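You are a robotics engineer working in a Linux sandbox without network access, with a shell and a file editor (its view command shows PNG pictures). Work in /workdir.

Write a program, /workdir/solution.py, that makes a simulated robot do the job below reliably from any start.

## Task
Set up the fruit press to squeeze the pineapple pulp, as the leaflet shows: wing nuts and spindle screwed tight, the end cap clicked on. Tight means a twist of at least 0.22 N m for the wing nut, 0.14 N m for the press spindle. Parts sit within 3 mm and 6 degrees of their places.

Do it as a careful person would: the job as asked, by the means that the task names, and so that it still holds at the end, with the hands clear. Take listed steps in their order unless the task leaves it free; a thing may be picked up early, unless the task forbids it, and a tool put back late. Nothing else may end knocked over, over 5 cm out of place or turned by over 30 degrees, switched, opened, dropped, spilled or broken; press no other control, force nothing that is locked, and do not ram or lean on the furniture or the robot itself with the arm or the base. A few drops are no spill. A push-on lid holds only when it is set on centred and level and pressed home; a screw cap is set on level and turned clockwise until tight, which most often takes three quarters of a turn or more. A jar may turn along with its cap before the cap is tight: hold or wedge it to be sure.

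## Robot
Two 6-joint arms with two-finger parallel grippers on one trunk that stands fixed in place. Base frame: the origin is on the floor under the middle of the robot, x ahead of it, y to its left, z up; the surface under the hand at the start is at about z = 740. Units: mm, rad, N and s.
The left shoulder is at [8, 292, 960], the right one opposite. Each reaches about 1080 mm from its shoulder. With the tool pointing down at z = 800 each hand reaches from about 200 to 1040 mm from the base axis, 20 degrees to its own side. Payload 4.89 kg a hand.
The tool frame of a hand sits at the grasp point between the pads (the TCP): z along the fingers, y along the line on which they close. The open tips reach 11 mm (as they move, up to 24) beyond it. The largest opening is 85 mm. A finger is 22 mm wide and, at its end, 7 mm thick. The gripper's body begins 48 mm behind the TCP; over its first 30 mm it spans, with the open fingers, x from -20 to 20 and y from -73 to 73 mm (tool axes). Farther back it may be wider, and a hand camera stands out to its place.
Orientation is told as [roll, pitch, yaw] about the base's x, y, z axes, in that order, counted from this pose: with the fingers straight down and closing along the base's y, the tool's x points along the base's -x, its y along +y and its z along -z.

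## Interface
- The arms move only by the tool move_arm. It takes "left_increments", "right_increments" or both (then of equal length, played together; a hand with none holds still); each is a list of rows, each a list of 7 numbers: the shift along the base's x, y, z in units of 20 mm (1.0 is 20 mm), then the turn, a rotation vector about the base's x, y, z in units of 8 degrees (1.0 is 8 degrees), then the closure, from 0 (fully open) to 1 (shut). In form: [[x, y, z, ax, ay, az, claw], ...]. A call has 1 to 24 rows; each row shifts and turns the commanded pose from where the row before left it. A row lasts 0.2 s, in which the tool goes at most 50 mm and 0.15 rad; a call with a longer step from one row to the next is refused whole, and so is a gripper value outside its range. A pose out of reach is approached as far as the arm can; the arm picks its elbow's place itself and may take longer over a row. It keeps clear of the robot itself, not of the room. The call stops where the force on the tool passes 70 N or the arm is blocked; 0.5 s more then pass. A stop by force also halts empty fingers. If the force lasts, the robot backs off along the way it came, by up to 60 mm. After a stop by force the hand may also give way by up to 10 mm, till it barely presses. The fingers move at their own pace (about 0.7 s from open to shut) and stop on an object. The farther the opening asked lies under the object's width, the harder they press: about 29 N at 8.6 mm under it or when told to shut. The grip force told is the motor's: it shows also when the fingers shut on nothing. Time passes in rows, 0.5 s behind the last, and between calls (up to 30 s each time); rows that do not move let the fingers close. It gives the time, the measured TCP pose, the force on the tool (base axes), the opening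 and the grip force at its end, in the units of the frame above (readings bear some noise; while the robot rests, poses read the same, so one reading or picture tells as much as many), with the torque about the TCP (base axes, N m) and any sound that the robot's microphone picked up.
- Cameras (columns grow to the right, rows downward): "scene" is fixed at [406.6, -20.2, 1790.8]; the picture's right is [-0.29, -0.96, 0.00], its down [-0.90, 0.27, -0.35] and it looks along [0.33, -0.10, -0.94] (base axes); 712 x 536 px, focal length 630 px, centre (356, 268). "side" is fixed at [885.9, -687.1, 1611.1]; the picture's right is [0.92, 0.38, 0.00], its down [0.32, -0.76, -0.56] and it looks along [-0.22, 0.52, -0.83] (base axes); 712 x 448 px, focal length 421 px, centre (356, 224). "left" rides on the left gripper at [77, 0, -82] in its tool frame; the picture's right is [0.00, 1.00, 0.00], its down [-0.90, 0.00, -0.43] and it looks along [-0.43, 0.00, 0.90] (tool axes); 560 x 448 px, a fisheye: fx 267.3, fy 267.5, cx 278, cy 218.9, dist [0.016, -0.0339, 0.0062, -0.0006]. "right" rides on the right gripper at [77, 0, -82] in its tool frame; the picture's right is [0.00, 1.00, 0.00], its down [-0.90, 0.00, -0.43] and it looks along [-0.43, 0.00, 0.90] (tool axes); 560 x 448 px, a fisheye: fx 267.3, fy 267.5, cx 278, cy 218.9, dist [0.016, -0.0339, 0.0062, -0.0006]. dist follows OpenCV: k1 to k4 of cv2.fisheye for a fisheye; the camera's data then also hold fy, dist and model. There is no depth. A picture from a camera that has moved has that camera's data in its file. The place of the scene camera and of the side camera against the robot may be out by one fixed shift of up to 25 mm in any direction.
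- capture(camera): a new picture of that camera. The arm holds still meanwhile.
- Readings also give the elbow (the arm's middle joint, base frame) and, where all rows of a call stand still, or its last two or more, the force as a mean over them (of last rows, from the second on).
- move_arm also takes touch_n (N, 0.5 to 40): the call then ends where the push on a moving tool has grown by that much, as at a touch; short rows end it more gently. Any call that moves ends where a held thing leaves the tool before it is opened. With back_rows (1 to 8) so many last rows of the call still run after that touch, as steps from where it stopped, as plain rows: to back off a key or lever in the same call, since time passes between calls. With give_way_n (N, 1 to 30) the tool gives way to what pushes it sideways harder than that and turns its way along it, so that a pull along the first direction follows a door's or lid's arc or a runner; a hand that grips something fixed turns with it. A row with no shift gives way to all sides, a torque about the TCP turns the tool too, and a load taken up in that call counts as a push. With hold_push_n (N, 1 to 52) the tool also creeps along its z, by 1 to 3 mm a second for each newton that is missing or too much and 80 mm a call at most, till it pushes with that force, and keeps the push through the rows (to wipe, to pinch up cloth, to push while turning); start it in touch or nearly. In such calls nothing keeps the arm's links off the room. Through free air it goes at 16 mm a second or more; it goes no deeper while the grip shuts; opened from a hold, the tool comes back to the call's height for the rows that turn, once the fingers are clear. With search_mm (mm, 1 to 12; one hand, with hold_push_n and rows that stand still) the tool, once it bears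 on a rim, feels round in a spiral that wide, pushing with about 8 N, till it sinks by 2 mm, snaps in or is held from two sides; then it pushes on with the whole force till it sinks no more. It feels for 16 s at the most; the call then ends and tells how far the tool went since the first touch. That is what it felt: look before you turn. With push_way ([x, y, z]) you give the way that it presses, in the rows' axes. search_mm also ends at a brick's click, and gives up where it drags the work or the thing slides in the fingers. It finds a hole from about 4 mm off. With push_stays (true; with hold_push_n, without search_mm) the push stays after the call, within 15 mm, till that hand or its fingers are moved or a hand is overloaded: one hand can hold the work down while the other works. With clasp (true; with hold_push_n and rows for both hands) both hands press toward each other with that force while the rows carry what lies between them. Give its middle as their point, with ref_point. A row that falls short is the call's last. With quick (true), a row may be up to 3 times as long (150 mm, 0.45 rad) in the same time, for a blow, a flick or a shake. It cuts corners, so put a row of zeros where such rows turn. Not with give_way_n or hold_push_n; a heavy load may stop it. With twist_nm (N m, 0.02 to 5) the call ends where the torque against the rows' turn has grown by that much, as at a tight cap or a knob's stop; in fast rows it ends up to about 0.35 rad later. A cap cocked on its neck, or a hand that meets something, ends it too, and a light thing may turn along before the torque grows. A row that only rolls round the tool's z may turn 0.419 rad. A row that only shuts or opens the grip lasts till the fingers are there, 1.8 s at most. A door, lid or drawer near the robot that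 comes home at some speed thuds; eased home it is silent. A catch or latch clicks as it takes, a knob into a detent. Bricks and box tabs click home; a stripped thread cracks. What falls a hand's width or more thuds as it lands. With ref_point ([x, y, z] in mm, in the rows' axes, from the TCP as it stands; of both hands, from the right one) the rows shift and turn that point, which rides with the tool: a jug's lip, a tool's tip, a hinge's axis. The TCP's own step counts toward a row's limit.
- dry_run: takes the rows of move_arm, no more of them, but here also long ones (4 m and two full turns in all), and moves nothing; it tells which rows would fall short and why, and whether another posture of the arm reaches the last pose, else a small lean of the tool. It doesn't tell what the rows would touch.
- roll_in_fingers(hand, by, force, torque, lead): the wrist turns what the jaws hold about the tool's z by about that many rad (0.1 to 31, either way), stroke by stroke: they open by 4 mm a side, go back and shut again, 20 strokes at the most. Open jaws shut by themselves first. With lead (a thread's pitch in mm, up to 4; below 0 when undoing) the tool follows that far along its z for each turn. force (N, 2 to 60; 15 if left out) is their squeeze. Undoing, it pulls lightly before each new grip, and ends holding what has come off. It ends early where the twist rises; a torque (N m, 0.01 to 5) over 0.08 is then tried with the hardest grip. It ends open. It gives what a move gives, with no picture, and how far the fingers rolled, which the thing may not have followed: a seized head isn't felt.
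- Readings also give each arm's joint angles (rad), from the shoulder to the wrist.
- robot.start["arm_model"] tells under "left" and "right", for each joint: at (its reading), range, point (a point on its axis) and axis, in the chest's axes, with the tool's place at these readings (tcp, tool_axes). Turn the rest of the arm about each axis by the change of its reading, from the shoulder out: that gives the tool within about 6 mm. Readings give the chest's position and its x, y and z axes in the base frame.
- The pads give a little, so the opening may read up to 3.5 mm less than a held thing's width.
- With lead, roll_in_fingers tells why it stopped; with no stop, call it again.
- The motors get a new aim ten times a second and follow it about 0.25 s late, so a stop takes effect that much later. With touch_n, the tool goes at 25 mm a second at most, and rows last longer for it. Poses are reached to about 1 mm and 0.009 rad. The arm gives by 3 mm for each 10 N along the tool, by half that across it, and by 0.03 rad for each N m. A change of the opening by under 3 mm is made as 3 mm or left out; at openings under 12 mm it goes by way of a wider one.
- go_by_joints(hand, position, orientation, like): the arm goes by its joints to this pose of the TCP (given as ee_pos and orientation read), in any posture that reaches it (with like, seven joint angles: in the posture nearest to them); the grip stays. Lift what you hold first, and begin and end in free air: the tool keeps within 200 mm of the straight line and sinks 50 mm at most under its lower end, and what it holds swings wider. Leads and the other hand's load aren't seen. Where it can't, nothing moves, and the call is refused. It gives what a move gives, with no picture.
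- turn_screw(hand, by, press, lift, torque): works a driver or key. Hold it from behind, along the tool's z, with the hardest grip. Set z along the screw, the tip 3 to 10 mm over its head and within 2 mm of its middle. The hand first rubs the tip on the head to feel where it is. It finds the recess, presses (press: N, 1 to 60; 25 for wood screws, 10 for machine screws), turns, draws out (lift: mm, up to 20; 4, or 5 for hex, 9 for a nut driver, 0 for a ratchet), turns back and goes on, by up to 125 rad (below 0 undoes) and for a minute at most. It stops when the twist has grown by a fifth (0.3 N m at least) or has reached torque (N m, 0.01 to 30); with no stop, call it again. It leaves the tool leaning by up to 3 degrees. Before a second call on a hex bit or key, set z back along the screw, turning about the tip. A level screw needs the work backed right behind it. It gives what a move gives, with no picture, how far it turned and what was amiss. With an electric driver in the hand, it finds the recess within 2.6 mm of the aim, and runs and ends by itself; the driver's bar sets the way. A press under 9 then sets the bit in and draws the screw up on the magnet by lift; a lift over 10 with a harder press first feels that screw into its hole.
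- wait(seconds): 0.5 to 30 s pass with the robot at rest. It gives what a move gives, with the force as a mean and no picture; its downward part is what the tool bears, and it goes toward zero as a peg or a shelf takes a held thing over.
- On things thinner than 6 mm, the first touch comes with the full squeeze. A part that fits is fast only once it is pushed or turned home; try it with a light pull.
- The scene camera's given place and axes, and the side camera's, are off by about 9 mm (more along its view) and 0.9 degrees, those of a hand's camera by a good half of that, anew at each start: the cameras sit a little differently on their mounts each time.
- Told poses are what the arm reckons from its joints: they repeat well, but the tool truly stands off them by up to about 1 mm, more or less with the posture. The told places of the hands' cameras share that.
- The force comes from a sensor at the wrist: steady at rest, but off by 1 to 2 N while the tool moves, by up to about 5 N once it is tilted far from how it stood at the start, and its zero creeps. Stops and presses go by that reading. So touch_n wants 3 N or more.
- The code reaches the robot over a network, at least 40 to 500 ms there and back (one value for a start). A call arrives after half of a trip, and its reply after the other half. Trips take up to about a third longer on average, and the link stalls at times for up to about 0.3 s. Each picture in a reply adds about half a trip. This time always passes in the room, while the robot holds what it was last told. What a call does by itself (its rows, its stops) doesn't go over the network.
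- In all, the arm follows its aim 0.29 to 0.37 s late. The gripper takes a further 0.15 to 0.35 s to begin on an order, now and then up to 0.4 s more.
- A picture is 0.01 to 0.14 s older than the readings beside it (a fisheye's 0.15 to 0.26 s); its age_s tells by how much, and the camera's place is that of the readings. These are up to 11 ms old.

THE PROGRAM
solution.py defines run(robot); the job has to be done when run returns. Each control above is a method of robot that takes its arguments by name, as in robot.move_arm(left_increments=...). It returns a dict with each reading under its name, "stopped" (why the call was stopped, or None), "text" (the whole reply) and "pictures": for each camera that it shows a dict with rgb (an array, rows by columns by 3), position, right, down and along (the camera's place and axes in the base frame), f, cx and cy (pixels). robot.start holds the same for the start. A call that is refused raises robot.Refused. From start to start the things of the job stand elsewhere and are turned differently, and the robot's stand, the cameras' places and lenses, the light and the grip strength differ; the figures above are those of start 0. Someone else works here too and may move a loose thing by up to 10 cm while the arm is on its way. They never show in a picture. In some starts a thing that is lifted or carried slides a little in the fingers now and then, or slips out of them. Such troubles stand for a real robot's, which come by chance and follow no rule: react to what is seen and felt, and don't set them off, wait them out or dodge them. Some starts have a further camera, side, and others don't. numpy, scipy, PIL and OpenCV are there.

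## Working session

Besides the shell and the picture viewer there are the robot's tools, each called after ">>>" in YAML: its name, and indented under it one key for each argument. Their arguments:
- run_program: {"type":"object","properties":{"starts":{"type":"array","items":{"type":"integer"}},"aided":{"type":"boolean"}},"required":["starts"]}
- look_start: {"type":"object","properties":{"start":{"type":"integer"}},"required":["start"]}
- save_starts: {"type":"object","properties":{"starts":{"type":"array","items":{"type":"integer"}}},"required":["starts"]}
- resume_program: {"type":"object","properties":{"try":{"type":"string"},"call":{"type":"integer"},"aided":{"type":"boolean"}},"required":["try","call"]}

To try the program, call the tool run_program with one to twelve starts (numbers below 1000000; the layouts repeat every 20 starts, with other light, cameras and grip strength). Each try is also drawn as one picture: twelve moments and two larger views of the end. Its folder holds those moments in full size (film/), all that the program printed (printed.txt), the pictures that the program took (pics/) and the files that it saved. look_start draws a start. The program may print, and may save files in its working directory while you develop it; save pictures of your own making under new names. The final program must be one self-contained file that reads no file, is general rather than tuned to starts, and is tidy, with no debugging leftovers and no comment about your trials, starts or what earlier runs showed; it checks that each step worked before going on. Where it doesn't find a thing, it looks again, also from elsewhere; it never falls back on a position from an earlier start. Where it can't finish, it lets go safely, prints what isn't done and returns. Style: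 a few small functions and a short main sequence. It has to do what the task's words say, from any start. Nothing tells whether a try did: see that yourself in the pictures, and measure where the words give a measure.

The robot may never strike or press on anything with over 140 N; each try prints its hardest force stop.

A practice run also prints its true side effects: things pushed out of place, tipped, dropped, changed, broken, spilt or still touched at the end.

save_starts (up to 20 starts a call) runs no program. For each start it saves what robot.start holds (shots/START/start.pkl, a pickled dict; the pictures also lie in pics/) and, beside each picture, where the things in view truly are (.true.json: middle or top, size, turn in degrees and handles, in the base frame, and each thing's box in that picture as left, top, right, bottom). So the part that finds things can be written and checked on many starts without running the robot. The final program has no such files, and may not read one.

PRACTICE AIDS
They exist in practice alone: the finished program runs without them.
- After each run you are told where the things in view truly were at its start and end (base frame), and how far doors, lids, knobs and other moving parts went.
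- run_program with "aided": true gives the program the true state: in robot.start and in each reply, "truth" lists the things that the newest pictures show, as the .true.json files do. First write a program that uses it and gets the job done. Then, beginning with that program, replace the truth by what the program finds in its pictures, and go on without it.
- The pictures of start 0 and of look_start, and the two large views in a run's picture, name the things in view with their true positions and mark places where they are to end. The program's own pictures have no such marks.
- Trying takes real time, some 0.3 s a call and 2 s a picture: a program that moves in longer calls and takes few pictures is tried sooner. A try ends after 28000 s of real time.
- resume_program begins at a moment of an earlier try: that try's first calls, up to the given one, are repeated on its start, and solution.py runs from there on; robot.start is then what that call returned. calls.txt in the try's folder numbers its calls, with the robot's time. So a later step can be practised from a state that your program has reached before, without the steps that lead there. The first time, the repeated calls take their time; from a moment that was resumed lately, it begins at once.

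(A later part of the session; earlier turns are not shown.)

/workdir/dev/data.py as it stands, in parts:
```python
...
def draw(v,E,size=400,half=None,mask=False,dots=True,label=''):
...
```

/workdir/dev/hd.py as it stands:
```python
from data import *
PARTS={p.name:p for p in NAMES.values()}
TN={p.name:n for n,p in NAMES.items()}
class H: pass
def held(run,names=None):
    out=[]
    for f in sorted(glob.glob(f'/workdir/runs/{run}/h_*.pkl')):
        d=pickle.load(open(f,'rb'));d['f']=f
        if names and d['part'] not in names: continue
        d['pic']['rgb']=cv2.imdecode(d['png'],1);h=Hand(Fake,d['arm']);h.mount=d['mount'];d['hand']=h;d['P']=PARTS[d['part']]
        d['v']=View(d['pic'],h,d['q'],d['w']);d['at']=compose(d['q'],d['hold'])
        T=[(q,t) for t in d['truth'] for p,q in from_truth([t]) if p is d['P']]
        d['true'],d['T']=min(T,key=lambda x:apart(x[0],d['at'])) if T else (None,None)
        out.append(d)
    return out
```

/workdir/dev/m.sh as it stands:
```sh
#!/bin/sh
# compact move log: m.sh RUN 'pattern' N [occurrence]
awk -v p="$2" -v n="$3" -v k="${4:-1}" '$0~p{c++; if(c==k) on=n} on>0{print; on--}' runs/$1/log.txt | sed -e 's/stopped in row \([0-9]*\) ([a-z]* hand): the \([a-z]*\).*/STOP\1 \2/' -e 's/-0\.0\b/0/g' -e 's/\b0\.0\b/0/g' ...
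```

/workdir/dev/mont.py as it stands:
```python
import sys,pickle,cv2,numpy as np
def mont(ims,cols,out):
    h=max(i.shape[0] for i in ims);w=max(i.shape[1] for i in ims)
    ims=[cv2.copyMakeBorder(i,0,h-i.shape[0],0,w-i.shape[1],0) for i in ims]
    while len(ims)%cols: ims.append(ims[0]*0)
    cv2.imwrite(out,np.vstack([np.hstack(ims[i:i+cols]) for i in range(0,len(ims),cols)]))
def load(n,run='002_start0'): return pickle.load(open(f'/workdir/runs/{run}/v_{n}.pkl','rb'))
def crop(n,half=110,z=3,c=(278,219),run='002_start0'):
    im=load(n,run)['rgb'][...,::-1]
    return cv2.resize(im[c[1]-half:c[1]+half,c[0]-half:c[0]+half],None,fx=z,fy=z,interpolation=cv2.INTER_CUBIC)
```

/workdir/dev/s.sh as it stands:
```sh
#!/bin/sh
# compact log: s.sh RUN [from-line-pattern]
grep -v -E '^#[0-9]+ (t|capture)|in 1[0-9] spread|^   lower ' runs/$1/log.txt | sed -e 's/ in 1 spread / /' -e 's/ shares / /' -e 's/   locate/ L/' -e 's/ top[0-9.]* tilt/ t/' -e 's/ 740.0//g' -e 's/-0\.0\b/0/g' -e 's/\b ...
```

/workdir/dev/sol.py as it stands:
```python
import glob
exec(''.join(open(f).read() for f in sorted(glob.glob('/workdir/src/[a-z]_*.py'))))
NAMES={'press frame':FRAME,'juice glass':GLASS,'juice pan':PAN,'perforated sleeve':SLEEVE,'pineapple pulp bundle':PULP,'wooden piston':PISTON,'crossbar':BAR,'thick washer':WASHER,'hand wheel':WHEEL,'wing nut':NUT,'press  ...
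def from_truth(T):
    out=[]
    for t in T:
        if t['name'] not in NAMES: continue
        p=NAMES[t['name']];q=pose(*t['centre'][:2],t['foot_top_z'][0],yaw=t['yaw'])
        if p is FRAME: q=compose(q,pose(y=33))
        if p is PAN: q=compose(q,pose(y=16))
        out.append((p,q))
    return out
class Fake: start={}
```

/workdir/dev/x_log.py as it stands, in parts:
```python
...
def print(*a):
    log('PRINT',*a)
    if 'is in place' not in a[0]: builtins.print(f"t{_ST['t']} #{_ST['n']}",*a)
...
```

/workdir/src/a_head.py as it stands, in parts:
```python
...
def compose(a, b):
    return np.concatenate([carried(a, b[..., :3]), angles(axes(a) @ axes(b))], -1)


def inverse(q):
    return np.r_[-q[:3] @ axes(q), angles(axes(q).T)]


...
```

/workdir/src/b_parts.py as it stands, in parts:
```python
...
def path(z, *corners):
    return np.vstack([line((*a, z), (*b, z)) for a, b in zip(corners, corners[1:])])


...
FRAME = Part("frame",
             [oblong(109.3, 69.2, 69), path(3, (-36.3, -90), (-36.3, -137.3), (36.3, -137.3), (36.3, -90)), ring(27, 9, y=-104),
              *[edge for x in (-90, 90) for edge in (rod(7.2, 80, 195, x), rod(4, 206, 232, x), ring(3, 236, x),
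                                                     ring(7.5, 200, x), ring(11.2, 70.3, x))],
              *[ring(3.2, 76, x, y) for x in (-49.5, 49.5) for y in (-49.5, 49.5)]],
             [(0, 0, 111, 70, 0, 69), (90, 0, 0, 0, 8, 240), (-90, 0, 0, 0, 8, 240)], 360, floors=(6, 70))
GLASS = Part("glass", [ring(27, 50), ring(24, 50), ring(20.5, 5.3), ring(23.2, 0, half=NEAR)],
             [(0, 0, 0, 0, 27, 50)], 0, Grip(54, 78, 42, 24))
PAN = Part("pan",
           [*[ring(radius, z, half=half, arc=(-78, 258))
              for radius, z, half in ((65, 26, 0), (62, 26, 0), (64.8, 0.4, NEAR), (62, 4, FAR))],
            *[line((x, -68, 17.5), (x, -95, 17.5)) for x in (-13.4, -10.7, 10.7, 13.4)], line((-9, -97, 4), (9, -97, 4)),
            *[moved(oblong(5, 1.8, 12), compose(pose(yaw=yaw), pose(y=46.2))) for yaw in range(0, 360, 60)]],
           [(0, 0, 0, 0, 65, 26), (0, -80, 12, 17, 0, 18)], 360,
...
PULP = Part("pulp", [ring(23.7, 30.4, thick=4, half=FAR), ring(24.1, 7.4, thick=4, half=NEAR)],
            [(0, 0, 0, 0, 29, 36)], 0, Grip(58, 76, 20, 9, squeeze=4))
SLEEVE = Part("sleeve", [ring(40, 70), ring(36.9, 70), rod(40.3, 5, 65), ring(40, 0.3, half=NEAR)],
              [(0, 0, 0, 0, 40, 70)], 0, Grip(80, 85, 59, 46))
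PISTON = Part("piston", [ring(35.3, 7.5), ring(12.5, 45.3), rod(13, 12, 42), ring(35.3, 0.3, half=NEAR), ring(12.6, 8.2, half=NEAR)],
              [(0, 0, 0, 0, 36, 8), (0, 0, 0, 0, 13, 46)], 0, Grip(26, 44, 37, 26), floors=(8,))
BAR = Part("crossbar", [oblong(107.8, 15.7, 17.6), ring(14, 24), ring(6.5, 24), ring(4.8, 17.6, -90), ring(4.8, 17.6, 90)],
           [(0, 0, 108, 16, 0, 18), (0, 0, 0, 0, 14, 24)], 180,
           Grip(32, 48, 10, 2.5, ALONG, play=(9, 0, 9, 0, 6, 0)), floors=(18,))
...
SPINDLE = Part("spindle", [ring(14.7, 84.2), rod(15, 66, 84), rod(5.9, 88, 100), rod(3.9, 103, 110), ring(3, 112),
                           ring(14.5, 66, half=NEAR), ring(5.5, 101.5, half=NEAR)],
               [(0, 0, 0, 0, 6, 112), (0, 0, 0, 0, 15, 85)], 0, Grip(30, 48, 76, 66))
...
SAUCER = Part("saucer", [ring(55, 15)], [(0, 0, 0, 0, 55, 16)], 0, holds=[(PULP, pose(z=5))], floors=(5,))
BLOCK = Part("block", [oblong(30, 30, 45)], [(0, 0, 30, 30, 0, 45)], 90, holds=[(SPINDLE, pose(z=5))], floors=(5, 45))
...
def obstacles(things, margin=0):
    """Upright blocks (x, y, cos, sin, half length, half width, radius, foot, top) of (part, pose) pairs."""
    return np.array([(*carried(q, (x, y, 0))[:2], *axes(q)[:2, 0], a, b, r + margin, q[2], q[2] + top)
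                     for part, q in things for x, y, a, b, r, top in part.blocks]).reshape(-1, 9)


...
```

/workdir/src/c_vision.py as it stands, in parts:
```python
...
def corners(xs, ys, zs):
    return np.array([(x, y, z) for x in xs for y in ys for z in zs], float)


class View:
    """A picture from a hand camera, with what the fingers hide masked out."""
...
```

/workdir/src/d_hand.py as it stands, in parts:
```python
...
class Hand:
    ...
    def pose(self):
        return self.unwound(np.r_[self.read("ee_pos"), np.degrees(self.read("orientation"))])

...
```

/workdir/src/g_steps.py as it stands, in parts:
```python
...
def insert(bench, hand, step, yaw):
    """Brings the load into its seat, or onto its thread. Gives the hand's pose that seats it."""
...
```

>>> run_program:
  starts: [20,21,22,23,24,25,26,27,28,29,30,31]
  aided: true

```text
start 20: the program ran to its end; ended at 914 s after 484 calls; force stops 0; side effects: none; picture: runs/016_start20/film.png
truly, at the start (base frame, mm): press frame middle [684.0, -99.0, 858.0], turned -84.0 degrees; juice glass middle [500.0, -140.0, 765.0], turned -139.0 degrees; juice pan middle [939.0, 59.0, 753.0], turned 106.0 degrees; perforated sleeve middle [922.0, 236.0, 775.0], turned -169.0 degrees; pineapple pulp bundle middle [653.0, 175.0, 763.0], turned -93.0 degrees; wooden piston middle [670.0, 306.0, 763.0], turned 176.0 degrees; crossbar middle [656.0, -380.0, 752.0], turned -99.0 degrees; thick washer middle [533.0, -286.0, 758.0], turned -84.0 degrees; thick washer middle [538.0, -335.0, 758.0], turned -84.0 degrees; hand wheel middle [805.0, -484.0, 748.0], turned 174.0 degrees; wing nut middle [543.0, -390.0, 758.0], turned 6.0 degrees; wing nut middle [548.0, -440.0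, 758.0], turned 6.0 degrees; press spindle middle [775.0, -323.0, 801.0], turned -113.0 degrees; end cap middle [553.0, -487.0, 757.0], turned -84.0 degrees; parts board middle [543.0, -385.0, 748.0], turned -84.0 degrees; small saucer middle [653.0, 175.0, 748.0], turned -93.0 degrees
truly, at the end (base frame, mm): press frame middle [684.0, -99.0, 858.0], turned -84.0 degrees; juice glass middle [613.0, -106.0, 771.0], turned -148.0 degrees; juice pan middle [702.0, -97.0, 823.0], turned -84.0 degrees; perforated sleeve middle [718.0, -95.0, 849.0], turned 168.0 degrees; pineapple pulp bundle middle [718.0, -96.0, 832.0], turned -103.0 degrees; wooden piston middle [718.0, -96.0, 873.0], turned 153.0 degrees; crossbar middle [717.0, -95.0, 952.0], turned 96.0 degrees; thick washer middle [707.0, -6.0, 960.0], turned -52.0 degrees; thick washer middle [726.0, -185.0, 960.0], turned -66.0 degrees; hand wheel middle [717.0, -95.0, 990.0], turned -161.0 degrees; wing nut middle [707.0, -6.0, 973.0], turned 97.0 degrees; wing nut middle [726.0, -185.0, 973.0], turned 77.0 degrees; press spindle middle [717.0, -95.0, 954.0], turned 66.0 degrees; end cap middle [717.0, -95.0, 1009.0], turned -51.0 degrees; parts board middle [543.0, -385.0, 748.0], turned -84.0 degrees; cracker tray middle [615.0, 665.0, 761.0], turned -90.0 degrees

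start 21: the program ran to its end; ended at 1008 s after 469 calls; force stops 0; side effects: none; picture: runs/016_start21/film.png
truly, at the start (base frame, mm): press frame middle [661.0, 0.0, 858.0], turned -89.0 degrees; juice glass middle [505.0, 167.0, 765.0], turned 93.0 degrees; juice pan middle [812.0, 241.0, 753.0], turned -64.0 degrees; perforated sleeve middle [755.0, 413.0, 775.0], turned -10.0 degrees; pineapple pulp bundle middle [531.0, 283.0, 763.0], turned -96.0 degrees; wooden piston middle [594.0, 404.0, 763.0], turned -96.0 degrees; crossbar middle [486.0, -367.0, 752.0], turned 85.0 degrees; thick washer middle [563.0, -221.0, 758.0], turned -85.0 degrees; thick washer middle [568.0, -270.0, 758.0], turned -85.0 degrees; hand wheel middle [729.0, -401.0, 748.0], turned -121.0 degrees; wing nut middle [573.0, -325.0, 758.0], turned 5.0 degrees; wing nut middle [578.0, -375.0, 758.0], turned 5.0 degrees; press spindle middle [719.0, -194.0, 801.0], turned -115.0 degrees; end cap middle [582.0, -422.0, 757.0], turned -85.0 degrees; parts board middle [573.0, -320.0, 748.0], turned -85.0 degrees; spindle block middle [719.0, -194.0, 762.0], turned -115.0 degrees
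truly, at the end (base frame, mm): press frame middle [660.0, 0.0, 858.0], turned -89.0 degrees; juice glass middle [589.0, 0.0, 771.0], turned 109.0 degrees; juice pan middle [677.0, 1.0, 823.0], turned -89.0 degrees; perforated sleeve middle [693.0, 1.0, 849.0], turned -53.0 degrees; pineapple pulp bundle middle [693.0, 1.0, 832.0], turned -126.0 degrees; wooden piston middle [694.0, 1.0, 873.0], turned -140.0 degrees; crossbar middle [693.0, 1.0, 952.0], turned -89.0 degrees; thick washer middle [692.0, 91.0, 960.0], turned -77.0 degrees; thick washer middle [694.0, -90.0, 960.0], turned -74.0 degrees; hand wheel middle [692.0, 1.0, 990.0], turned -91.0 degrees; wing nut middle [692.0, 90.0, 973.0], turned 101.0 degrees; wing nut middle [695.0, -90.0, 973.0], turned 58.0 degrees; press spindle middle [693.0, 1.0, 954.0], turned 66.0 degrees; end cap middle [693.0, 1.0, 1009.0], turned -54.0 degrees; white bearing middle [530.0, -685.0, 758.0], turned -90.0 degrees; parts board middle [573.0, -320.0, 748.0], turned -85.0 degrees

start 22: the program ran to its end; ended at 1017 s after 477 calls; force stops 0; side effects: none; picture: runs/016_start22/film.png
truly, at the start (base frame, mm): press frame middle [671.0, -164.0, 858.0], turned -95.0 degrees; juice glass middle [469.0, -66.0, 765.0], turned -124.0 degrees; juice pan middle [715.0, 80.0, 753.0], turned 167.0 degrees; perforated sleeve middle [896.0, 186.0, 775.0], turned -5.0 degrees; pineapple pulp bundle middle [510.0, 156.0, 763.0], turned -94.0 degrees; wooden piston middle [717.0, 233.0, 763.0], turned -169.0 degrees; crossbar middle [616.0, -427.0, 752.0], turned -95.0 degrees; thick washer middle [533.0, -336.0, 758.0], turned -96.0 degrees; thick washer middle [527.0, -386.0, 758.0],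 turned -96.0 degrees; hand wheel middle [785.0, -495.0, 748.0], turned -105.0 degrees; wing nut middle [521.0, -441.0, 758.0], turned -6.0 degrees; wing nut middle [516.0, -491.0, 758.0], turned -6.0 degrees; press spindle middle [734.0, -340.0, 801.0], turned -79.0 degrees; end cap middle [511.0, -537.0, 757.0], turned -96.0 degrees; small saucer middle [510.0, 156.0, 748.0], turned -94.0 degrees; spindle block middle [734.0, -340.0, 762.0], turned -79.0 degrees
truly, at the end (base frame, mm): press frame middle [671.0, -164.0, 858.0], turned -95.0 degrees; juice glass middle [600.0, -157.0, 771.0], turned -159.0 degrees; juice pan middle [688.0, -166.0, 823.0], turned -95.0 degrees; perforated sleeve middle [704.0, -167.0, 849.0], turned -41.0 degrees; pineapple pulp bundle middle [705.0, -167.0, 832.0], turned -115.0 degrees; wooden piston middle [705.0, -167.0, 873.0], turned 154.0 degrees; crossbar middle [705.0, -167.0, 952.0], turned 85.0 degrees; thick washer middle [712.0, -78.0, 960.0], turned -83.0 degrees; thick washer middle [696.0, -257.0, 960.0], turned -68.0 degrees; hand wheel middle [705.0, -167.0, 990.0], turned -85.0 degrees; wing nut middle [712.0, -78.0, 973.0], turned 60.0 degrees; wing nut middle [695.0, -257.0, 973.0], turned 77.0 degrees; press spindle middle [705.0, -167.0, 954.0], turned 85.0 degrees; end cap middle [705.0, -167.0, 1009.0], turned -50.0 degrees; parts board middle [522.0, -436.0, 748.0], turned -96.0 degrees; cracker tray middle [565.0, 615.0, 761.0], turned -90.0 degrees

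start 23: the program ran to its end; ended at 945 s after 476 calls; force stops 0; side effects: none; picture: runs/016_start23/film.png
truly, at the start (base frame, mm): press frame middle [647.0, -149.0, 858.0], turned 102.0 degrees; juice glass middle [469.0, -266.0, 765.0], turned 69.0 degrees; juice pan middle [701.0, 83.0, 753.0], turned -103.0 degrees; perforated sleeve middle [756.0, 239.0, 775.0], turned -55.0 degrees; pineapple pulp bundle middle [491.0, 98.0, 763.0], turned -91.0 degrees; wooden piston middle [637.0, 248.0, 763.0], turned -78.0 degrees; crossbar middle [618.0, -441.0, 752.0], turned -94.0 degrees; thick washer middle [505.0, -355.0, 758.0], turned -88.0 degrees; thick washer middle [506.0, -405.0, 758.0], turned -88.0 degrees; hand wheel middle [730.0, -533.0, 748.0], turned 130.0 degrees; wing nut middle [508.0, -460.0, 758.0], turned 2.0 degrees; wing nut middle [509.0, -510.0, 758.0], turned 2.0 degrees; press spindle middle [717.0, -364.0, 801.0], turned -76.0 degrees; end cap middle [511.0, -557.0, 757.0], turned -88.0 degrees; small saucer middle [491.0, 98.0, 748.0], turned -91.0 degrees; parts board middle [508.0, -455.0, 748.0], turned -88.0 degrees
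truly, at the end (base frame, mm): press frame middle [647.0, -149.0, 858.0], turned 102.0 degrees; juice glass middle [717.0, -134.0, 771.0], turned 82.0 degrees; juice pan middle [631.0, -152.0, 823.0], turned 102.0 degrees; perforated sleeve middle [616.0, -155.0, 849.0], turned -89.0 degrees; pineapple pulp bundle middle [616.0, -155.0, 832.0], turned -109.0 degrees; wooden piston middle [616.0, -154.0, 873.0], turned -112.0 degrees; crossbar middle [615.0, -155.0, 952.0], turned 102.0 degrees; thick washer middle [634.0, -243.0, 960.0], turned -76.0 degrees; thick washer middle [597.0, -67.0, 960.0], turned -60.0 degrees; hand wheel middle [615.0, -155.0, 990.0], turned 155.0 degrees; wing nut middle [633.0, -244.0, 973.0], turned 77.0 degrees; wing nut middle [596.0, -67.0, 973.0], turned 103.0 degrees; press spindle middle [615.0, -155.0, 954.0], turned 87.0 degrees; end cap middle [615.0, -155.0, 1009.0], turned -50.0 degrees; parts board middle [508.0, -455.0, 748.0], turned -88.0 degrees; cracker tray middle [565.0, 615.0, 761.0], turned -90.0 degrees

start 24: the program ran to its end; ended at 1193 s after 500 calls; force stops 0; side effects: none; picture: runs/016_start24/film.png
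truly, at the start (base frame, mm): press frame middle [544.0, -31.0, 858.0], turned -177.0 degrees; juice glass middle [656.0, 154.0, 765.0], turned 103.0 degrees; juice pan middle [806.0, 188.0, 753.0], turned -113.0 degrees; perforated sleeve middle [766.0, 348.0, 775.0], turned 98.0 degrees; pineapple pulp bundle middle [542.0, 180.0, 763.0], turned -100.0 degrees; wooden piston middle [597.0, 375.0, 763.0], turned 29.0 degrees; crossbar middle [612.0, -331.0, 752.0], turned -89.0 degrees; thick washer middle [526.0, -284.0, 758.0], turned -93.0 degrees; thick washer middle [523.0, -334.0, 758.0], turned -93.0 degrees; hand wheel middle [710.0, -456.0, 748.0], turned 176.0 degrees; wing nut middle [520.0, -389.0, 758.0], turned -3.0 degrees; wing nut middle [518.0, -439.0, 758.0], turned -3.0 degrees; press spindle middle [723.0, -125.0, 801.0], turned -103.0 degrees; end cap middle [515.0, -486.0, 757.0], turned -93.0 degrees; small saucer middle [542.0, 180.0, 748.0], turned -100.0 degrees; parts board middle [521.0, -384.0, 748.0], turned -93.0 degrees
truly, at the end (base frame, mm): press frame middle [544.0, -31.0, 858.0], turned -177.0 degrees; juice glass middle [542.0, 41.0, 771.0], turned 31.0 degrees; juice pan middle [545.0, -46.0, 823.0], turned -177.0 degrees; perforated sleeve middle [546.0, -63.0, 849.0], turned 71.0 degrees; pineapple pulp bundle middle [546.0, -63.0, 832.0], turned -112.0 degrees; wooden piston middle [546.0, -62.0, 873.0], turned -13.0 degrees; crossbar middle [547.0, -64.0, 952.0], turned 3.0 degrees; thick washer middle [636.0, -59.0, 960.0], turned -76.0 degrees; thick washer middle [456.0, -68.0, 960.0], turned -58.0 degrees; hand wheel middle [547.0, -64.0, 990.0], turned -139.0 degrees; wing nut middle [636.0, -60.0, 973.0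], turned 80.0 degrees; wing nut middle [456.0, -68.0, 973.0], turned 98.0 degrees; press spindle middle [547.0, -64.0, 954.0], turned 53.0 degrees; end cap middle [547.0, -64.0, 1009.0], turned -46.0 degrees; parts board middle [521.0, -384.0, 748.0], turned -93.0 degrees; white bearing middle [480.0, -735.0, 758.0], turned -90.0 degrees
t1057.7 #442 Setback: the fingers missed the wheel.

start 25: the program ran to its end; ended at 1085 s after 471 calls; force stops 0; side effects: none; picture: runs/016_start25/film.png
truly, at the start (base frame, mm): press frame middle [721.0, -99.0, 858.0], turned -94.0 degrees; juice glass middle [680.0, 103.0, 765.0], turned 58.0 degrees; juice pan middle [823.0, 129.0, 753.0], turned -94.0 degrees; perforated sleeve middle [779.0, 277.0, 775.0], turned 111.0 degrees; pineapple pulp bundle middle [622.0, 217.0, 763.0], turned -84.0 degrees; wooden piston middle [568.0, 83.0, 763.0], turned 62.0 degrees; crossbar middle [709.0, -362.0, 752.0], turned -75.0 degrees; thick washer middle [576.0, -293.0, 758.0], turned -93.0 degrees; thick washer middle [574.0, -343.0, 758.0], turned -93.0 degrees; hand wheel middle [839.0, -429.0, 748.0], turned 97.0 degrees; wing nut middle [572.0, -398.0, 758.0], turned -3.0 degrees; wing nut middle [570.0, -448.0, 758.0], turned -3.0 degrees; press spindle middle [841.0, -285.0, 801.0], turned -71.0 degrees; end cap middle [567.0, -495.0, 757.0], turned -93.0 degrees; parts board middle [572.0, -393.0, 748.0], turned -93.0 degrees; small saucer middle [622.0, 217.0, 748.0], turned -84.0 degrees
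truly, at the end (base frame, mm): press frame middle [721.0, -99.0, 858.0], turned -94.0 degrees; juice glass middle [651.0, -95.0, 771.0], turned 70.0 degrees; juice pan middle [738.0, -102.0, 823.0], turned -94.0 degrees; perforated sleeve middle [754.0, -103.0, 849.0], turned 76.0 degrees; pineapple pulp bundle middle [753.0, -103.0, 832.0], turned -115.0 degrees; wooden piston middle [753.0, -103.0, 873.0], turned 43.0 degrees; crossbar middle [754.0, -102.0, 952.0], turned 86.0 degrees; thick washer middle [759.0, -12.0, 960.0], turned -81.0 degrees; thick washer middle [747.0, -191.0, 960.0], turned -79.0 degrees; hand wheel middle [753.0, -103.0, 990.0], turned 119.0 degrees; wing nut middle [760.0, -12.0, 973.0], turned 103.0 degrees; wing nut middle [748.0, -191.0, 973.0], turned 83.0 degrees; press spindle middle [754.0, -102.0, 954.0], turned 86.0 degrees; end cap middle [754.0, -102.0, 1009.0], turned -67.0 degrees; parts board middle [572.0, -393.0, 748.0], turned -93.0 degrees; cracker tray middle [665.0, 665.0, 761.0], turned -90.0 degrees

start 26: the program ran to its end; ended at 958 s after 472 calls; force stops 0; side effects: none; picture: runs/016_start26/film.png
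truly, at the start (base frame, mm): press frame middle [733.0, -118.0, 858.0], turned -82.0 degrees; juice glass middle [529.0, 62.0, 765.0], turned 62.0 degrees; juice pan middle [733.0, 121.0, 753.0], turned 86.0 degrees; perforated sleeve middle [678.0, 280.0, 775.0], turned -85.0 degrees; pineapple pulp bundle middle [562.0, 205.0, 763.0], turned -89.0 degrees; wooden piston middle [545.0, 325.0, 763.0], turned -90.0 degrees; crossbar middle [731.0, -383.0, 752.0], turned 175.0 degrees; thick washer middle [556.0, -260.0, 758.0], turned -100.0 degrees; thick washer middle [547.0, -310.0, 758.0], turned -100.0 degrees; hand wheel middle [700.0, -545.0, 748.0], turned 159.0 degrees; wing nut middle [538.0, -364.0, 758.0], turned -10.0 degrees; wing nut middle [529.0, -413.0, 758.0], turned -10.0 degrees; press spindle middle [675.0, -304.0, 801.0], turned -103.0 degrees; end cap middle [521.0, -459.0, 757.0], turned -100.0 degrees; parts board middle [539.0, -359.0, 748.0], turned -100.0 degrees; small saucer middle [562.0, 205.0, 748.0], turned -89.0 degrees
truly, at the end (base frame, mm): press frame middle [732.0, -118.0, 858.0], turned -82.0 degrees; juice glass middle [662.0, -127.0, 771.0], turned 100.0 degrees; juice pan middle [750.0, -115.0, 823.0], turned -82.0 degrees; perforated sleeve middle [766.0, -112.0, 849.0], turned -107.0 degrees; pineapple pulp bundle middle [767.0, -112.0, 832.0], turned -96.0 degrees; wooden piston middle [765.0, -113.0, 873.0], turned -111.0 degrees; crossbar middle [765.0, -114.0, 952.0], turned -82.0 degrees; thick washer middle [753.0, -24.0, 960.0], turned -82.0 degrees; thick washer middle [779.0, -202.0, 960.0], turned -99.0 degrees; hand wheel middle [766.0, -113.0, 990.0], turned -157.0 degrees; wing nut middle [752.0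, -24.0, 973.0], turned 97.0 degrees; wing nut middle [778.0, -202.0, 973.0], turned 82.0 degrees; press spindle middle [765.0, -114.0, 954.0], turned 53.0 degrees; end cap middle [765.0, -114.0, 1009.0], turned -63.0 degrees; parts board middle [539.0, -359.0, 748.0], turned -100.0 degrees; cracker tray middle [615.0, 665.0, 761.0], turned -90.0 degrees

start 27: the program ran to its end; ended at 1055 s after 463 calls; force stops 0; side effects: none; picture: runs/016_start27/film.png
truly, at the start (base frame, mm): press frame middle [586.0, -54.0, 858.0], turned -87.0 degrees; juice glass middle [400.0, -114.0, 765.0], turned -15.0 degrees; juice pan middle [624.0, 189.0, 753.0], turned 0.0 degrees; perforated sleeve middle [771.0, 170.0, 775.0], turned 24.0 degrees; pineapple pulp bundle middle [481.0, 245.0, 763.0], turned -97.0 degrees; wooden piston middle [440.0, 373.0, 763.0], turned 127.0 degrees; crossbar middle [556.0, -356.0, 752.0], turned -78.0 degrees; thick washer middle [421.0, -220.0, 758.0], turned -81.0 degrees; thick washer middle [428.0, -269.0, 758.0], turned -81.0 degrees; hand wheel middle [681.0, -402.0, 748.0], turned 3.0 degrees; wing nut middle [436.0, -324.0, 758.0], turned 9.0 degrees; wing nut middle [444.0, -373.0, 758.0], turned 9.0 degrees; press spindle middle [651.0, -287.0, 801.0], turned -113.0 degrees; end cap middle [451.0, -420.0, 757.0], turned -81.0 degrees; parts board middle [436.0, -319.0, 748.0], turned -81.0 degrees; spindle block middle [651.0, -287.0, 762.0], turned -113.0 degrees
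truly, at the end (base frame, mm): press frame middle [587.0, -54.0, 858.0], turned -87.0 degrees; juice glass middle [516.0, -57.0, 771.0], turned -42.0 degrees; juice pan middle [605.0, -53.0, 823.0], turned -87.0 degrees; perforated sleeve middle [621.0, -52.0, 849.0], turned 10.0 degrees; wooden piston middle [621.0, -51.0, 873.0], turned 85.0 degrees; crossbar middle [620.0, -52.0, 952.0], turned 93.0 degrees; thick washer middle [616.0, 38.0, 960.0], turned -75.0 degrees; thick washer middle [624.0, -142.0, 960.0], turned -69.0 degrees; hand wheel middle [710.0, -316.0, 771.0], turned 17.0 degrees; wing nut middle [615.0, 37.0, 973.0], turned 68.0 degrees; wing nut middle [624.0, -142.0, 973.0], turned 90.0 degrees; press spindle middle [620.0, -52.0, 954.0], turned 56.0 degrees; end cap middle [451.0, -420.0, 757.0], turned -81.0 degrees; parts board middle [436.0, -319.0, 748.0], turned -81.0 degrees; white bearing middle [430.0, -735.0, 758.0], turned -90.0 degrees; small saucer middle [481.0, 245.0, 748.0], turned -97.0 degrees
t973.2 #430 Setback: the wheel has slipped out of the fingers.
t1049.8 #462 Stopped: the wheel is not to be seen within reach. Not done: wheel, cap.

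start 28: the program ran to its end; ended at 1038 s after 506 calls; force stops 0; side effects: none; picture: runs/016_start28/film.png
truly, at the start (base frame, mm): press frame middle [723.0, 69.0, 858.0], turned 93.0 degrees; juice glass middle [546.0, 446.0, 765.0], turned -176.0 degrees; juice pan middle [760.0, 276.0, 753.0], turned -93.0 degrees; perforated sleeve middle [837.0, 428.0, 775.0], turned 133.0 degrees; pineapple pulp bundle middle [582.0, 299.0, 763.0], turned -77.0 degrees; wooden piston middle [699.0, 424.0, 763.0], turned 3.0 degrees; crossbar middle [713.0, -174.0, 752.0], turned -78.0 degrees; thick washer middle [610.0, -102.0, 758.0], turned -103.0 degrees; thick washer middle [599.0, -151.0, 758.0], turned -103.0 degrees; hand wheel middle [757.0, -394.0, 748.0], turned -125.0 degrees; wing nut middle [587.0, -205.0, 758.0], turned -13.0 degrees; wing nut middle [576.0, -254.0, 758.0], turned -13.0 degrees; press spindle middle [840.0, -185.0, 801.0], turned -81.0 degrees; end cap middle [566.0, -299.0, 757.0], turned -103.0 degrees; small saucer middle [582.0, 299.0, 748.0], turned -77.0 degrees; parts board middle [588.0, -200.0, 748.0], turned -103.0 degrees
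truly, at the end (base frame, mm): press frame middle [723.0, 69.0, 858.0], turned 93.0 degrees; juice glass middle [794.0, 72.0, 771.0], turned 168.0 degrees; juice pan middle [705.0, 68.0, 823.0], turned 93.0 degrees; perforated sleeve middle [689.0, 66.0, 849.0], turned 91.0 degrees; pineapple pulp bundle middle [690.0, 66.0, 832.0], turned -89.0 degrees; wooden piston middle [690.0, 65.0, 873.0], turned -23.0 degrees; crossbar middle [690.0, 67.0, 952.0], turned 92.0 degrees; thick washer middle [694.0, -23.0, 960.0], turned -85.0 degrees; thick washer middle [686.0, 157.0, 960.0], turned -82.0 degrees; hand wheel middle [690.0, 67.0, 990.0], turned -102.0 degrees; wing nut middle [694.0, -23.0, 973.0], turned 97.0 degrees; wing nut middle [686.0, 157.0, 973.0], turned 79.0 degrees; press spindle middle [690.0, 67.0, 954.0], turned 92.0 degrees; end cap middle [690.0, 67.0, 1009.0], turned -83.0 degrees; white bearing middle [580.0, -635.0, 758.0], turned -90.0 degrees; small saucer middle [582.0, 299.0, 748.0], turned -77.0 degrees
t913.2 #449 Setback: the wheel has slipped out of the fingers.

start 29: the program ran to its end; ended at 498 s after 221 calls; force stops 0; side effects: none; picture: runs/016_start29/film.png
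truly, at the start (base frame, mm): press frame middle [812.0, -89.0, 858.0], turned -107.0 degrees; juice glass middle [589.0, 104.0, 765.0], turned 60.0 degrees; juice pan middle [893.0, 158.0, 753.0], turned -87.0 degrees; perforated sleeve middle [878.0, 291.0, 775.0], turned 84.0 degrees; pineapple pulp bundle middle [631.0, 214.0, 763.0], turned -92.0 degrees; wooden piston middle [732.0, 333.0, 763.0], turned -109.0 degrees; crossbar middle [778.0, -362.0, 752.0], turned -77.0 degrees; thick washer middle [638.0, -295.0, 758.0], turned -96.0 degrees; thick washer middle [633.0, -345.0, 758.0], turned -96.0 degrees; hand wheel middle [903.0, -533.0, 748.0], turned 53.0 degrees; wing nut middle [627.0, -400.0, 758.0], turned -6.0 degrees; wing nut middle [622.0, -450.0, 758.0], turned -6.0 degrees; press spindle middle [890.0, -284.0, 801.0], turned -96.0 degrees; end cap middle [617.0, -496.0, 757.0], turned -96.0 degrees; parts board middle [628.0, -395.0, 748.0], turned -96.0 degrees; small saucer middle [631.0, 214.0, 748.0], turned -92.0 degrees
truly, at the end (base frame, mm): press frame middle [812.0, -89.0, 858.0], turned -107.0 degrees; juice glass middle [743.0, -67.0, 771.0], turned 59.0 degrees; juice pan middle [828.0, -94.0, 823.0], turned -107.0 degrees; perforated sleeve middle [843.0, -99.0, 849.0], turned 22.0 degrees; pineapple pulp bundle middle [843.0, -98.0, 832.0], turned -123.0 degrees; wooden piston middle [843.0, -99.0, 873.0], turned -126.0 degrees; crossbar middle [843.0, -98.0, 952.0], turned 73.0 degrees; thick washer middle [641.0, -310.0, 755.0], turned -120.0 degrees; thick washer middle [633.0, -345.0, 758.0], turned -96.0 degrees; hand wheel middle [903.0, -533.0, 748.0], turned 53.0 degrees; wing nut middle [627.0, -400.0, 758.0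], turned -6.0 degrees; wing nut middle [622.0, -450.0, 758.0], turned -6.0 degrees; press spindle middle [890.0, -284.0, 801.0], turned -96.0 degrees; end cap middle [617.0, -496.0, 757.0], turned -96.0 degrees; parts board middle [628.0, -395.0, 748.0], turned -96.0 degrees
t350.3 #165 Setback: the washer has slipped out of the fingers.
t389.5 #181 Setback: the fingers met something on the way to the washer.
t434.1 #197 Setback: the fingers met something on the way to the washer.
t449.7 #203 Setback: the fingers met something on the way to the washer.
t489.7 #218 Setback: the fingers met something on the way to the washer.
t491.8 #219 Stopped: the washer could not be fitted. Not done: washer, washer, wing nut, wing nut, spindle, wheel, cap.

start 30: the program ran to its end; ended at 953 s after 463 calls; force stops 0; side effects: none; picture: runs/016_start30/film.png
truly, at the start (base frame, mm): press frame middle [514.0, 4.0, 858.0], turned -174.0 degrees; juice glass middle [624.0, 234.0, 765.0], turned 102.0 degrees; juice pan middle [784.0, 160.0, 753.0], turned -157.0 degrees; perforated sleeve middle [669.0, 339.0, 775.0], turned -126.0 degrees; pineapple pulp bundle middle [442.0, 301.0, 763.0], turned -107.0 degrees; wooden piston middle [467.0, 424.0, 763.0], turned -96.0 degrees; crossbar middle [541.0, -346.0, 752.0], turned -97.0 degrees; thick washer middle [408.0, -163.0, 758.0], turned -85.0 degrees; thick washer middle [413.0, -213.0, 758.0], turned -85.0 degrees; hand wheel middle [694.0, -274.0, 748.0], turned 125.0 degrees; wing nut middle [417.0, -268.0, 758.0], turned 5.0 degrees; wing nut middle [421.0, -317.0, 758.0], turned 5.0 degrees; press spindle middle [711.0, -127.0, 801.0], turned -95.0 degrees; end cap middle [425.0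, -364.0, 757.0], turned -85.0 degrees; small saucer middle [442.0, 301.0, 748.0], turned -107.0 degrees; spindle block middle [711.0, -127.0, 762.0], turned -95.0 degrees
truly, at the end (base frame, mm): press frame middle [514.0, 4.0, 858.0], turned -174.0 degrees; juice glass middle [506.0, 74.0, 771.0], turned 18.0 degrees; juice pan middle [516.0, -12.0, 823.0], turned -173.0 degrees; perforated sleeve middle [518.0, -28.0, 849.0], turned -164.0 degrees; pineapple pulp bundle middle [519.0, -27.0, 832.0], turned -145.0 degrees; wooden piston middle [518.0, -28.0, 873.0], turned -150.0 degrees; crossbar middle [518.0, -29.0, 952.0], turned -174.0 degrees; thick washer middle [608.0, -19.0, 960.0], turned -72.0 degrees; thick washer middle [428.0, -38.0, 960.0], turned -81.0 degrees; hand wheel middle [518.0, -29.0, 990.0], turned 148.0 degrees; wing nut middle [607.0, -19.0, 973.0], turned 95.0 degrees; wing nut middle [428.0, -39.0, 973.0], turned 113.0 degrees; press spindle middle [518.0, -29.0, 954.0], turned 71.0 degrees; end cap middle [518.0, -29.0, 1009.0], turned -50.0 degrees; small saucer middle [442.0, 301.0, 748.0], turned -107.0 degrees; white bearing middle [430.0, -685.0, 758.0], turned -90.0 degrees

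start 31: the program ran to its end; ended at 1186 s after 484 calls; force stops 0; side effects: none; picture: runs/016_start31/film.png
truly, at the start (base frame, mm): press frame middle [666.0, 36.0, 858.0], turned 88.0 degrees; juice glass middle [486.0, -21.0, 765.0], turned -12.0 degrees; juice pan middle [867.0, 233.0, 753.0], turned -4.0 degrees; perforated sleeve middle [824.0, 419.0, 775.0], turned -52.0 degrees; pineapple pulp bundle middle [542.0, 279.0, 763.0], turned -121.0 degrees; wooden piston middle [517.0, 417.0, 763.0], turned -96.0 degrees; crossbar middle [685.0, -235.0, 752.0], turned -98.0 degrees; thick washer middle [502.0, -108.0, 758.0], turned -91.0 degrees; thick washer middle [501.0, -158.0, 758.0], turned -91.0 degrees; hand wheel middle [814.0, -301.0, 748.0], turned 1.0 degrees; wing nut middle [499.0, -213.0, 758.0], turned -1.0 degrees; wing nut middle [498.0, -263.0, 758.0], turned -1.0 degrees; press spindle middle [804.0, -166.0, 801.0], turned -106.0 degrees; end cap middle [497.0, -310.0, 757.0], turned -91.0 degrees; parts board middle [500.0, -208.0, 748.0], turned -91.0 degrees; small saucer middle [542.0, 279.0, 748.0], turned -121.0 degrees
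truly, at the end (base frame, mm): press frame middle [665.0, 36.0, 858.0], turned 88.0 degrees; juice glass middle [736.0, 33.0, 771.0], turned -45.0 degrees; juice pan middle [649.0, 36.0, 823.0], turned 88.0 degrees; perforated sleeve middle [633.0, 36.0, 849.0], turned -99.0 degrees; pineapple pulp bundle middle [633.0, 36.0, 832.0], turned -138.0 degrees; wooden piston middle [633.0, 36.0, 873.0], turned -128.0 degrees; crossbar middle [632.0, 38.0, 952.0], turned -92.0 degrees; thick washer middle [630.0, -53.0, 960.0], turned -89.0 degrees; thick washer middle [635.0, 127.0, 960.0], turned -65.0 degrees; hand wheel middle [632.0, 39.0, 990.0], turned 33.0 degrees; wing nut middle [629.0, -53.0, 973.0], turned 99.0 degrees; wing nut middle [635.0, 127.0, 973.0], turned 101.0 degrees; press spindle middle [632.0, 38.0, 954.0], turned 65.0 degrees; end cap middle [632.0, 38.0, 1009.0], turned -58.0 degrees; white bearing middle [530.0, -635.0, 758.0], turned -90.0 degrees; white bearing middle [580.0, -635.0, 758.0], turned -90.0 degrees
t161.1 #55 Setback: the fingers missed the pan.
```

```bash
cd /workdir && cat > dev/acc.py <<'E'
import sys
sys.path.insert(0,'/workdir/dev')
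from data import *
np.set_printoptions(precision=1,suppress=True,linewidth=200)
# true offsets of the fitted parts from their seats (frame axes), from the last truth of each
for r in sorted(glob.glob(f'/workdir/runs/{sys.argv[1]}_start*')):
    T={}
    for f in sorted(glob.glob(r+'/[eh]_*.pkl'),key=lambda f:f[-7:]):
        d=pickle.load(open(f,'rb'));L=from_truth(d['truth']);fr=[q for p,q in L if p is FRAME]
        for p,q in L:
            if fr and p in(GLASS,PAN,PULP,SLEEVE,PISTON,BAR,SPINDLE): T[p.name]=compose(inverse(fr[0]),q)-pose(y=-104*(p is GLASS))
    print(r[-7:],' '.join(f'{k[:3]}{T[k][:2]}' for k in('glass','pan','pulp','sleeve','piston','crossbar','spindle') if k in T and abs(T[k][:2]).max()<20))
E
python3 dev/acc.py 016; python3 -c "
import pickle;d=pickle.load(open('/workdir/runs/016_start26/'+sorted(f for f in __import__('os').listdir('/workdir/runs/016_start26') if f.startswith('e_'))[-1],'rb'));print(d['truth'][:2])"
```

```text
start20 gla[-0.5 -0.3] pan[-0.1  1.1] pul[0.6 1.1] sle[-0.4  1.2] pis[0.6 1.1] cro[-0.5  0.2] spi[-0.5  0.2]
start21 gla[-1.2  0. ] pan[-0.7  0. ] pul[-0.4  0. ] sle[-0.4  0. ] pis[-0.4  1. ] cro[-0.4  0. ] spi[-0.4  0. ]
start22 gla[-0.8 -0.3] pan[0.5 0.1] pul[0.  1.1] sle[0.1 0.1] pis[0.  1.1] cro[0.  1.1] spi[0.  1.1]
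start23 gla[ 0.1 -0.6] pan[ 0.4 -0.7] pul[ 0.6 -1.4] sle[ 0.6 -1.4] pis[ 1.6 -1.6] cro[ 0.8 -0.5] spi[ 0.8 -0.5]
start24 gla[-1.8 -1. ] pan[-0.2 -2. ] pul[-0.3 -0.9] sle[-0.3 -0.9] pis[-0.4 -1.9] cro[-1.3  0.1] spi[-1.3  0.1]
start25 gla[0.9 0.9] pan[1.8 0.2] pul[ 1.8 -0.8] sle[1.7 0.2] pis[ 1.8 -0.8] cro[0.7 0.1] spi[0.7 0.1]
start26 gla[-0.8  0.4] pan[-0.5  1.2] pul[-1.1  2.5] sle[-1.2  1.5] pis[-0.4  0.4] cro[0.6 0.2] spi[0.6 0.2]
start27 gla[-0.7 -0.1] pan[-0.1  1. ] pul[-0.2  1.1] sle[-0.2  1.1] pis[-1.2  1.1] cro[-0.3  0.1] spi[-0.3  0.1]
start28 gla[-0.7 -0.1] pan[-0.1  1. ] pul[-1.3  0.1] sle[-1.2  1.1] pis[-2.3  0.2] cro[-0.3  0.1] spi[-0.3  0.1]
start29 gla[-0.9 -1.4] pan[ 0.1 -0.2] pul[-0.5 -0.7] sle[ 0.5 -0.4] pis[ 0.5 -0.4] cro[-0.5 -0.7]
start30 gla[0.6 0.5] pan[-0.6 -0.9] pul[-1.7 -1.6] sle[-0.6 -0.8] pis[-0.6 -0.8] cro[-0.5  0.2] spi[-0.5  0.2]
start31 gla[-0.5 -0.1] pan[-0.6 -1. ] pul[-1.1 -1. ] sle[-1.1 -1. ] pis[-1.1 -1. ] cro[0.8 0. ] spi[0.8 0. ]
[{'name': 'press frame', 'centre': [732.0, -118.0, 858.0], 'size': [222.0, 208.0, 236.0], 'yaw': -82.0, 'tilt': 0, 'foot_top_z': [740.0, 976.0]}, {'name': 'juice glass', 'centre': [662.0, -127.0, 771.0], 'size': [54.0, 53.0, 50.0], 'yaw': 100.0, 'tilt': 0, 'foot_top_z': [746.0, 796.0]}]
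```

```bash
cd /workdir && for s in 27 28 29; do echo == $s; grep -B1 -A0 "left the tool" runs/016_start$s/log.txt | cut -c1-170; grep DROPTRUTH runs/016_start$s/log.txt | grep -E "wheel|washer"; done; dev/s.sh 016_start24 | grep -B6 -A12 "Setback" | cut -c1-200
```

```text
== 27
#427 t970.7 R 4r d[-0.1 0.2 44.9] a[0.1 -0.4 0.0] -> [680.3 -402.3 818.4][-0.1 0.0 -15.0] F[0.3 0.8 -0.6] M[-0.13 0.05 0.00] w24.0 g37.5
#428 t973.2 R 22r d[-51.9 403.4 237.1] a[0.1 0.0 39.7] -> [662.1 -256.8 949.8][-0.2 0.0 -0.8] F[0.0 0.7 0.2] M[-0.11 0.01 0.01] w14.1 g0.1 stopped in row 8 (right hand): 
   DROPTRUTH thick washer [616.0, 38.0, 960.0] [958.0, 962.0] tilt 0 yaw -75.0
   DROPTRUTH thick washer [624.0, -142.0, 960.0] [958.0, 962.0] tilt 0 yaw -69.0
   DROPTRUTH hand wheel [710.0, -316.0, 771.0] [728.0, 813.0] tilt 33 yaw 17.0
== 28
#446 t909.6 R 4r d[-0.3 -0.3 44.4] a[0.3 0.3 -0.2] -> [755.3 -394.9 818.1][0.1 0.1 -15.3] F[0.2 -0.9 -1.0] M[0.11 0.01 -0.02] w23.9 g41.2
#447 t913.2 R 24r d[-53.6 514.6 237.4] a[-0.1 -0.1 36.4] -> [725.8 -110.6 1037.7][0.1 0.3 5.0] F[-0.7 -1.6 0.2] M[0.20 -0.10 -0.01] w14.1 g0.1 heard: thud stopped in row 
   DROPTRUTH thick washer [694.0, -23.0, 960.0] [958.0, 962.0] tilt 0 yaw -85.0
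   DROPTRUTH thick washer [686.0, 157.0, 960.0] [958.0, 962.0] tilt 0 yaw -82.0
   DROPTRUTH hand wheel [730.0, -129.0, 748.0] [740.0, 756.0] tilt 0 yaw -109.0
== 29
   hold washer share 0.61 stay 0.49 [-1.5 0.0 -25.9 -14.8 2.6 -80.3]  at[637.3 -295.1 757.4 0.0 0.2 -95.8]  TRUE[639.0 -296.0 755.0 -91.0] top763.0 tilt7
#163 t350.3 R 4r d[-0.5 0.3 43.3] a[-0.2 0.1 -0.1] -> [631.5 -293.6 805.4][-0.1 -15.1 -16.1] F[0.6 -0.6 1.2] M[0.10 0.13 0.02] w11.5 g0.0 stopped in row 3 (right hand): t
   DROPTRUTH thick washer [641.0, -310.0, 755.0] [746.0, 764.0] tilt 25 yaw -121.0
   DROPTRUTH thick washer [633.0, -345.0, 758.0] [756.0, 760.0] tilt 0 yaw -96.0
   DROPTRUTH hand wheel [903.0, -533.0, 748.0] [740.0, 756.0] tilt 0 yaw 53.0
   hold spindle share 0.64 stay 0.67 [-0.6 0 -90.2 0 0 -30.0]  at[546.7 -63.2 984.0 0 -0.3 137.5]  TRUE[547.0 -64.0 984.0 47.0] t1
   lowered spindle True off[-0.3 -0.4 10.6 0.1 0.3 0]
PRINT The spindle is in place.
== wheel at [711 -455 0 0]: right grasp[0 0 33.5 0 0 -15.0] yaw 404
 L wheel 8 [0.85 0.86] [710.7 -454.9 0] moved[-0.6 0.1 0]  TRUE[710.0 -456.0 176.0] t0
   hold wheel share 0.13 stay 0.05 [-1.2 0 -33.5 0 0 15.0]  at[710.6 -455.2 743.7 -0.2 -0.2 -0.1]  TRUE[661.0 -459.0 176.0] t0
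PRINT Setback: the fingers missed the wheel.
== wheel at [711 -455 0 0]: right grasp[0 0 33.5 0 0 -15.0] yaw 404
 L wheel 8 [0.09 0.12] NONE  TRUE[661.0 -459.0 176.0] t0
   sightings wheel 1.23/0.56[664 -459 756 0 0 0]  TRUE[661.0 -459.0 176.0] t0
   sightings wheel 1.66/0.91[662 -459 0 0]  TRUE[661.0 -459.0 176.0] t0
   sightings wheel 1.48/0.73[662 -459 748 0 0 0]  TRUE[661.0 -459.0 176.0] t0
== wheel at [662 -459 0 0]: right grasp[0 0 33.5 0 0 -15.0] yaw 404
 L wheel 8 [0.86 0.88] [661.2 -459.0 0] moved[-0.5 -0.1 0]  TRUE[661.0 -459.0 176.0] t0
   hold wheel share 0.69 stay 0.70 [0 0 -33.5 0 0 15.0]  at[661.0 -459.7 739.6 -0.2 0.2 -0.2]  TRUE[661.0 -460.0 176.0] t0
   hold wheel share 0.67 stay 0.66 [0 0 -33.5 0 0 15.0]  at[551.9 -9.5 1022.4 0.1 0.1 43.8]  TRUE[552.0 -10.0 1022.0 -140.0] t0
   hold wheel share 0.77 stay 0.76 [0 0 -33.5 0 0 15.0]  at[595.8 -88.2 1021.9 -0.1 -0.4 44.3]  TRUE[596.0 -88.0 1022.0 -139.0] t0
 L frame in 2 spread 8 [0.71 0.72] [546.0 -63.8 -177.3] moved[-0.1 -0.9 -0.1]  TRUE[545.7 -64.0 -177.0] t0
   support [546.9 -63.9 898.0 73.9] moved[-0.1 0.5] 0.72
```

```bash
cd /workdir && for f in runs/01[46]_*/log.txt; do awk '/^== wheel/{on=1} on&&/ 4r d\[/&&/ 4[45]\.[0-9]\]/{print $(NF-1),$NF; exit} on&&/hold wheel/{h=1} h&&/^#.* t[0-9]/{print $(NF-1),$NF; exit}' $f; done | tr '\n' ';'; echo; dev/m.sh 016_start29 '== washer' 9; grep -h "== " runs/01[46]*/log.txt | grep -v "0.0 0.0 -\?[0-9.]*\] yaw" | sed 's/ at \[.*\]://' | awk '{print $2,$(NF-3)}' | sort | uniq -c | tr '\n' ';'; ls runs/016_start29/o_16* 
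```

```text
w25.7 g32.1;w26.0 g31.5;w25.2 g33.9;w26.1 g32.7;w23.9 g37.4;w26.0 g29.4;w25.5 g28.0;w24.1 g24.3;w25.5 g39.9;w24.1 g27.8;w26.0 g34.6;w25.7 g39.5;w40.0 g0.1;w24.0 g40.8;w25.5 g23.7;w24.0 g37.5;w23.9 g41.2;w25.6 g28.9;w26.1 g21.9;
== washer at [638 -295 756 0 0 -96]: right grasp[-1.1 -6.1 25.1 0 -15.0 80.0] yaw -62
#157 22r d[-185.0 -261.3 -200.6] a[6.5 -12.1 -88.7][632.6 -294.1 839.4][0.1 -15.2 -16.2] F[0.7 -0.7 1.9] M[0.13 0.18 0.06] w37.5 g0.1
#158 capture right
   locate washer in 1 spread 8 shares [0.72 0.72] [637.7 -295.1 756.0 -96.0] moved[-0.2 0 0]  TRUE[638.0 -295.0 756.0 -96.0] top760.0 tilt0
#159 2r d[-0.8 0.7 -24.3] a[-0.1 0.2 0.2][631.2 -293.0 815.0][-0.3 -15.0 -15.7] F[1.0 -0.7 1.6] M[0.14 0.21 0.04] w37.5 g0.0
#160 8r d[0.6 -0.4 -33.9] a[0.3 -0.1 -0.2] touch_n=6[632.1 -294.0 781.4][0.2 -15.0 -15.9] F[0.7 -0.6 1.7] M[0.11 0.18 0.04] w37.5 g0.0
#161 1r[632.3 -293.7 782.8][0.2 -15.0 -15.9] F[0.4 0.1 4.3] M[0.03 0.19 0.02] w22.0 g37.1
#162 capture right
   hold washer share 0.61 stay 0.49 [-1.5 0 -25.9 -14.8 2.6 -80.3]  at[637.3 -295.1 757.4 0 0.2 -95.8]  TRUE[639.0 -296.0 755.0 -91.0] top763.0 tilt7
      7 cap: -0.0;      1 cap: -15.0;      9 crossbar: -0.0;      1 crossbar: -22.0;     11 glass: -0.0;     13 pan: -0.0;      1 piston -15.0;      8 piston: -0.0;     10 pulp: -0.0;      1 sleeve -15.0;      8 sleeve: -0.0;      7 spindle: -0.0;      1 spindle: -22.0;      9 washer -15.0;     15 washer: -0.0;      1 washer: -8.0;      7 wheel: -0.0;      1 wheel: -15.0;     16 wing -0.0;      1 wing -8.0;runs/016_start29/o_162_held.jpg
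```

```bash
cd /workdir/dev && cat > dd.py <<'E'
from hd import *
def drops(run='015',cond=lambda d:True):
    for f in sorted(glob.glob(f'/workdir/runs/{run}_start*/d_*.pkl')):
        d=pickle.load(open(f,'rb'));d['f']=f[14:]
        if not d['true'] or d['true']['centre'][2]<700 or not cond(d): continue
        yield d
def dviews(d,tag):
    out=[];things=[(PARTS.get(n) or {'saucer':SAUCER,'block':BLOCK}[n],q) for n,q,_ in d['things']]
    for o in d['views']:
        if o['tag']!=tag: continue
        h=Hand(Fake,o['arm']);h.mount=o['mount'];o['pic']['rgb']=cv2.imdecode(o['png'],1);v=View(o['pic'],h,o['q'],o['w']);v.blocks=obstacles(things);out.append(v)
    d['T']=things
    return out
if __name__=='__main__':
    ims=[]
    for d in drops(cond=lambda d:d['true']['tilt']>8):
        V=dviews(d,'close') or dviews(d,'around');c=np.array(d['true']['centre']);r=max(d['true']['size'])/2+6
        E=np.c_[c+corners((-r,r),(-r,r),(0,))*.85,np.tile([1,0,0,0,0,0,0],(4,1))]
        ims.append(draw(V[0],E,200,dots=False,label=f"{d['f'][9:-4]} t{d['true']['tilt']}"))
    print(len(ims));ims+=[ims[0]*0]*(-len(ims)%7)
    cv2.imwrite('/tmp/m.png',np.vstack([np.hstack(ims[i:i+7]) for i in range(0,len(ims),7)]))
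E
python3 dd.py
```

```text
25
```

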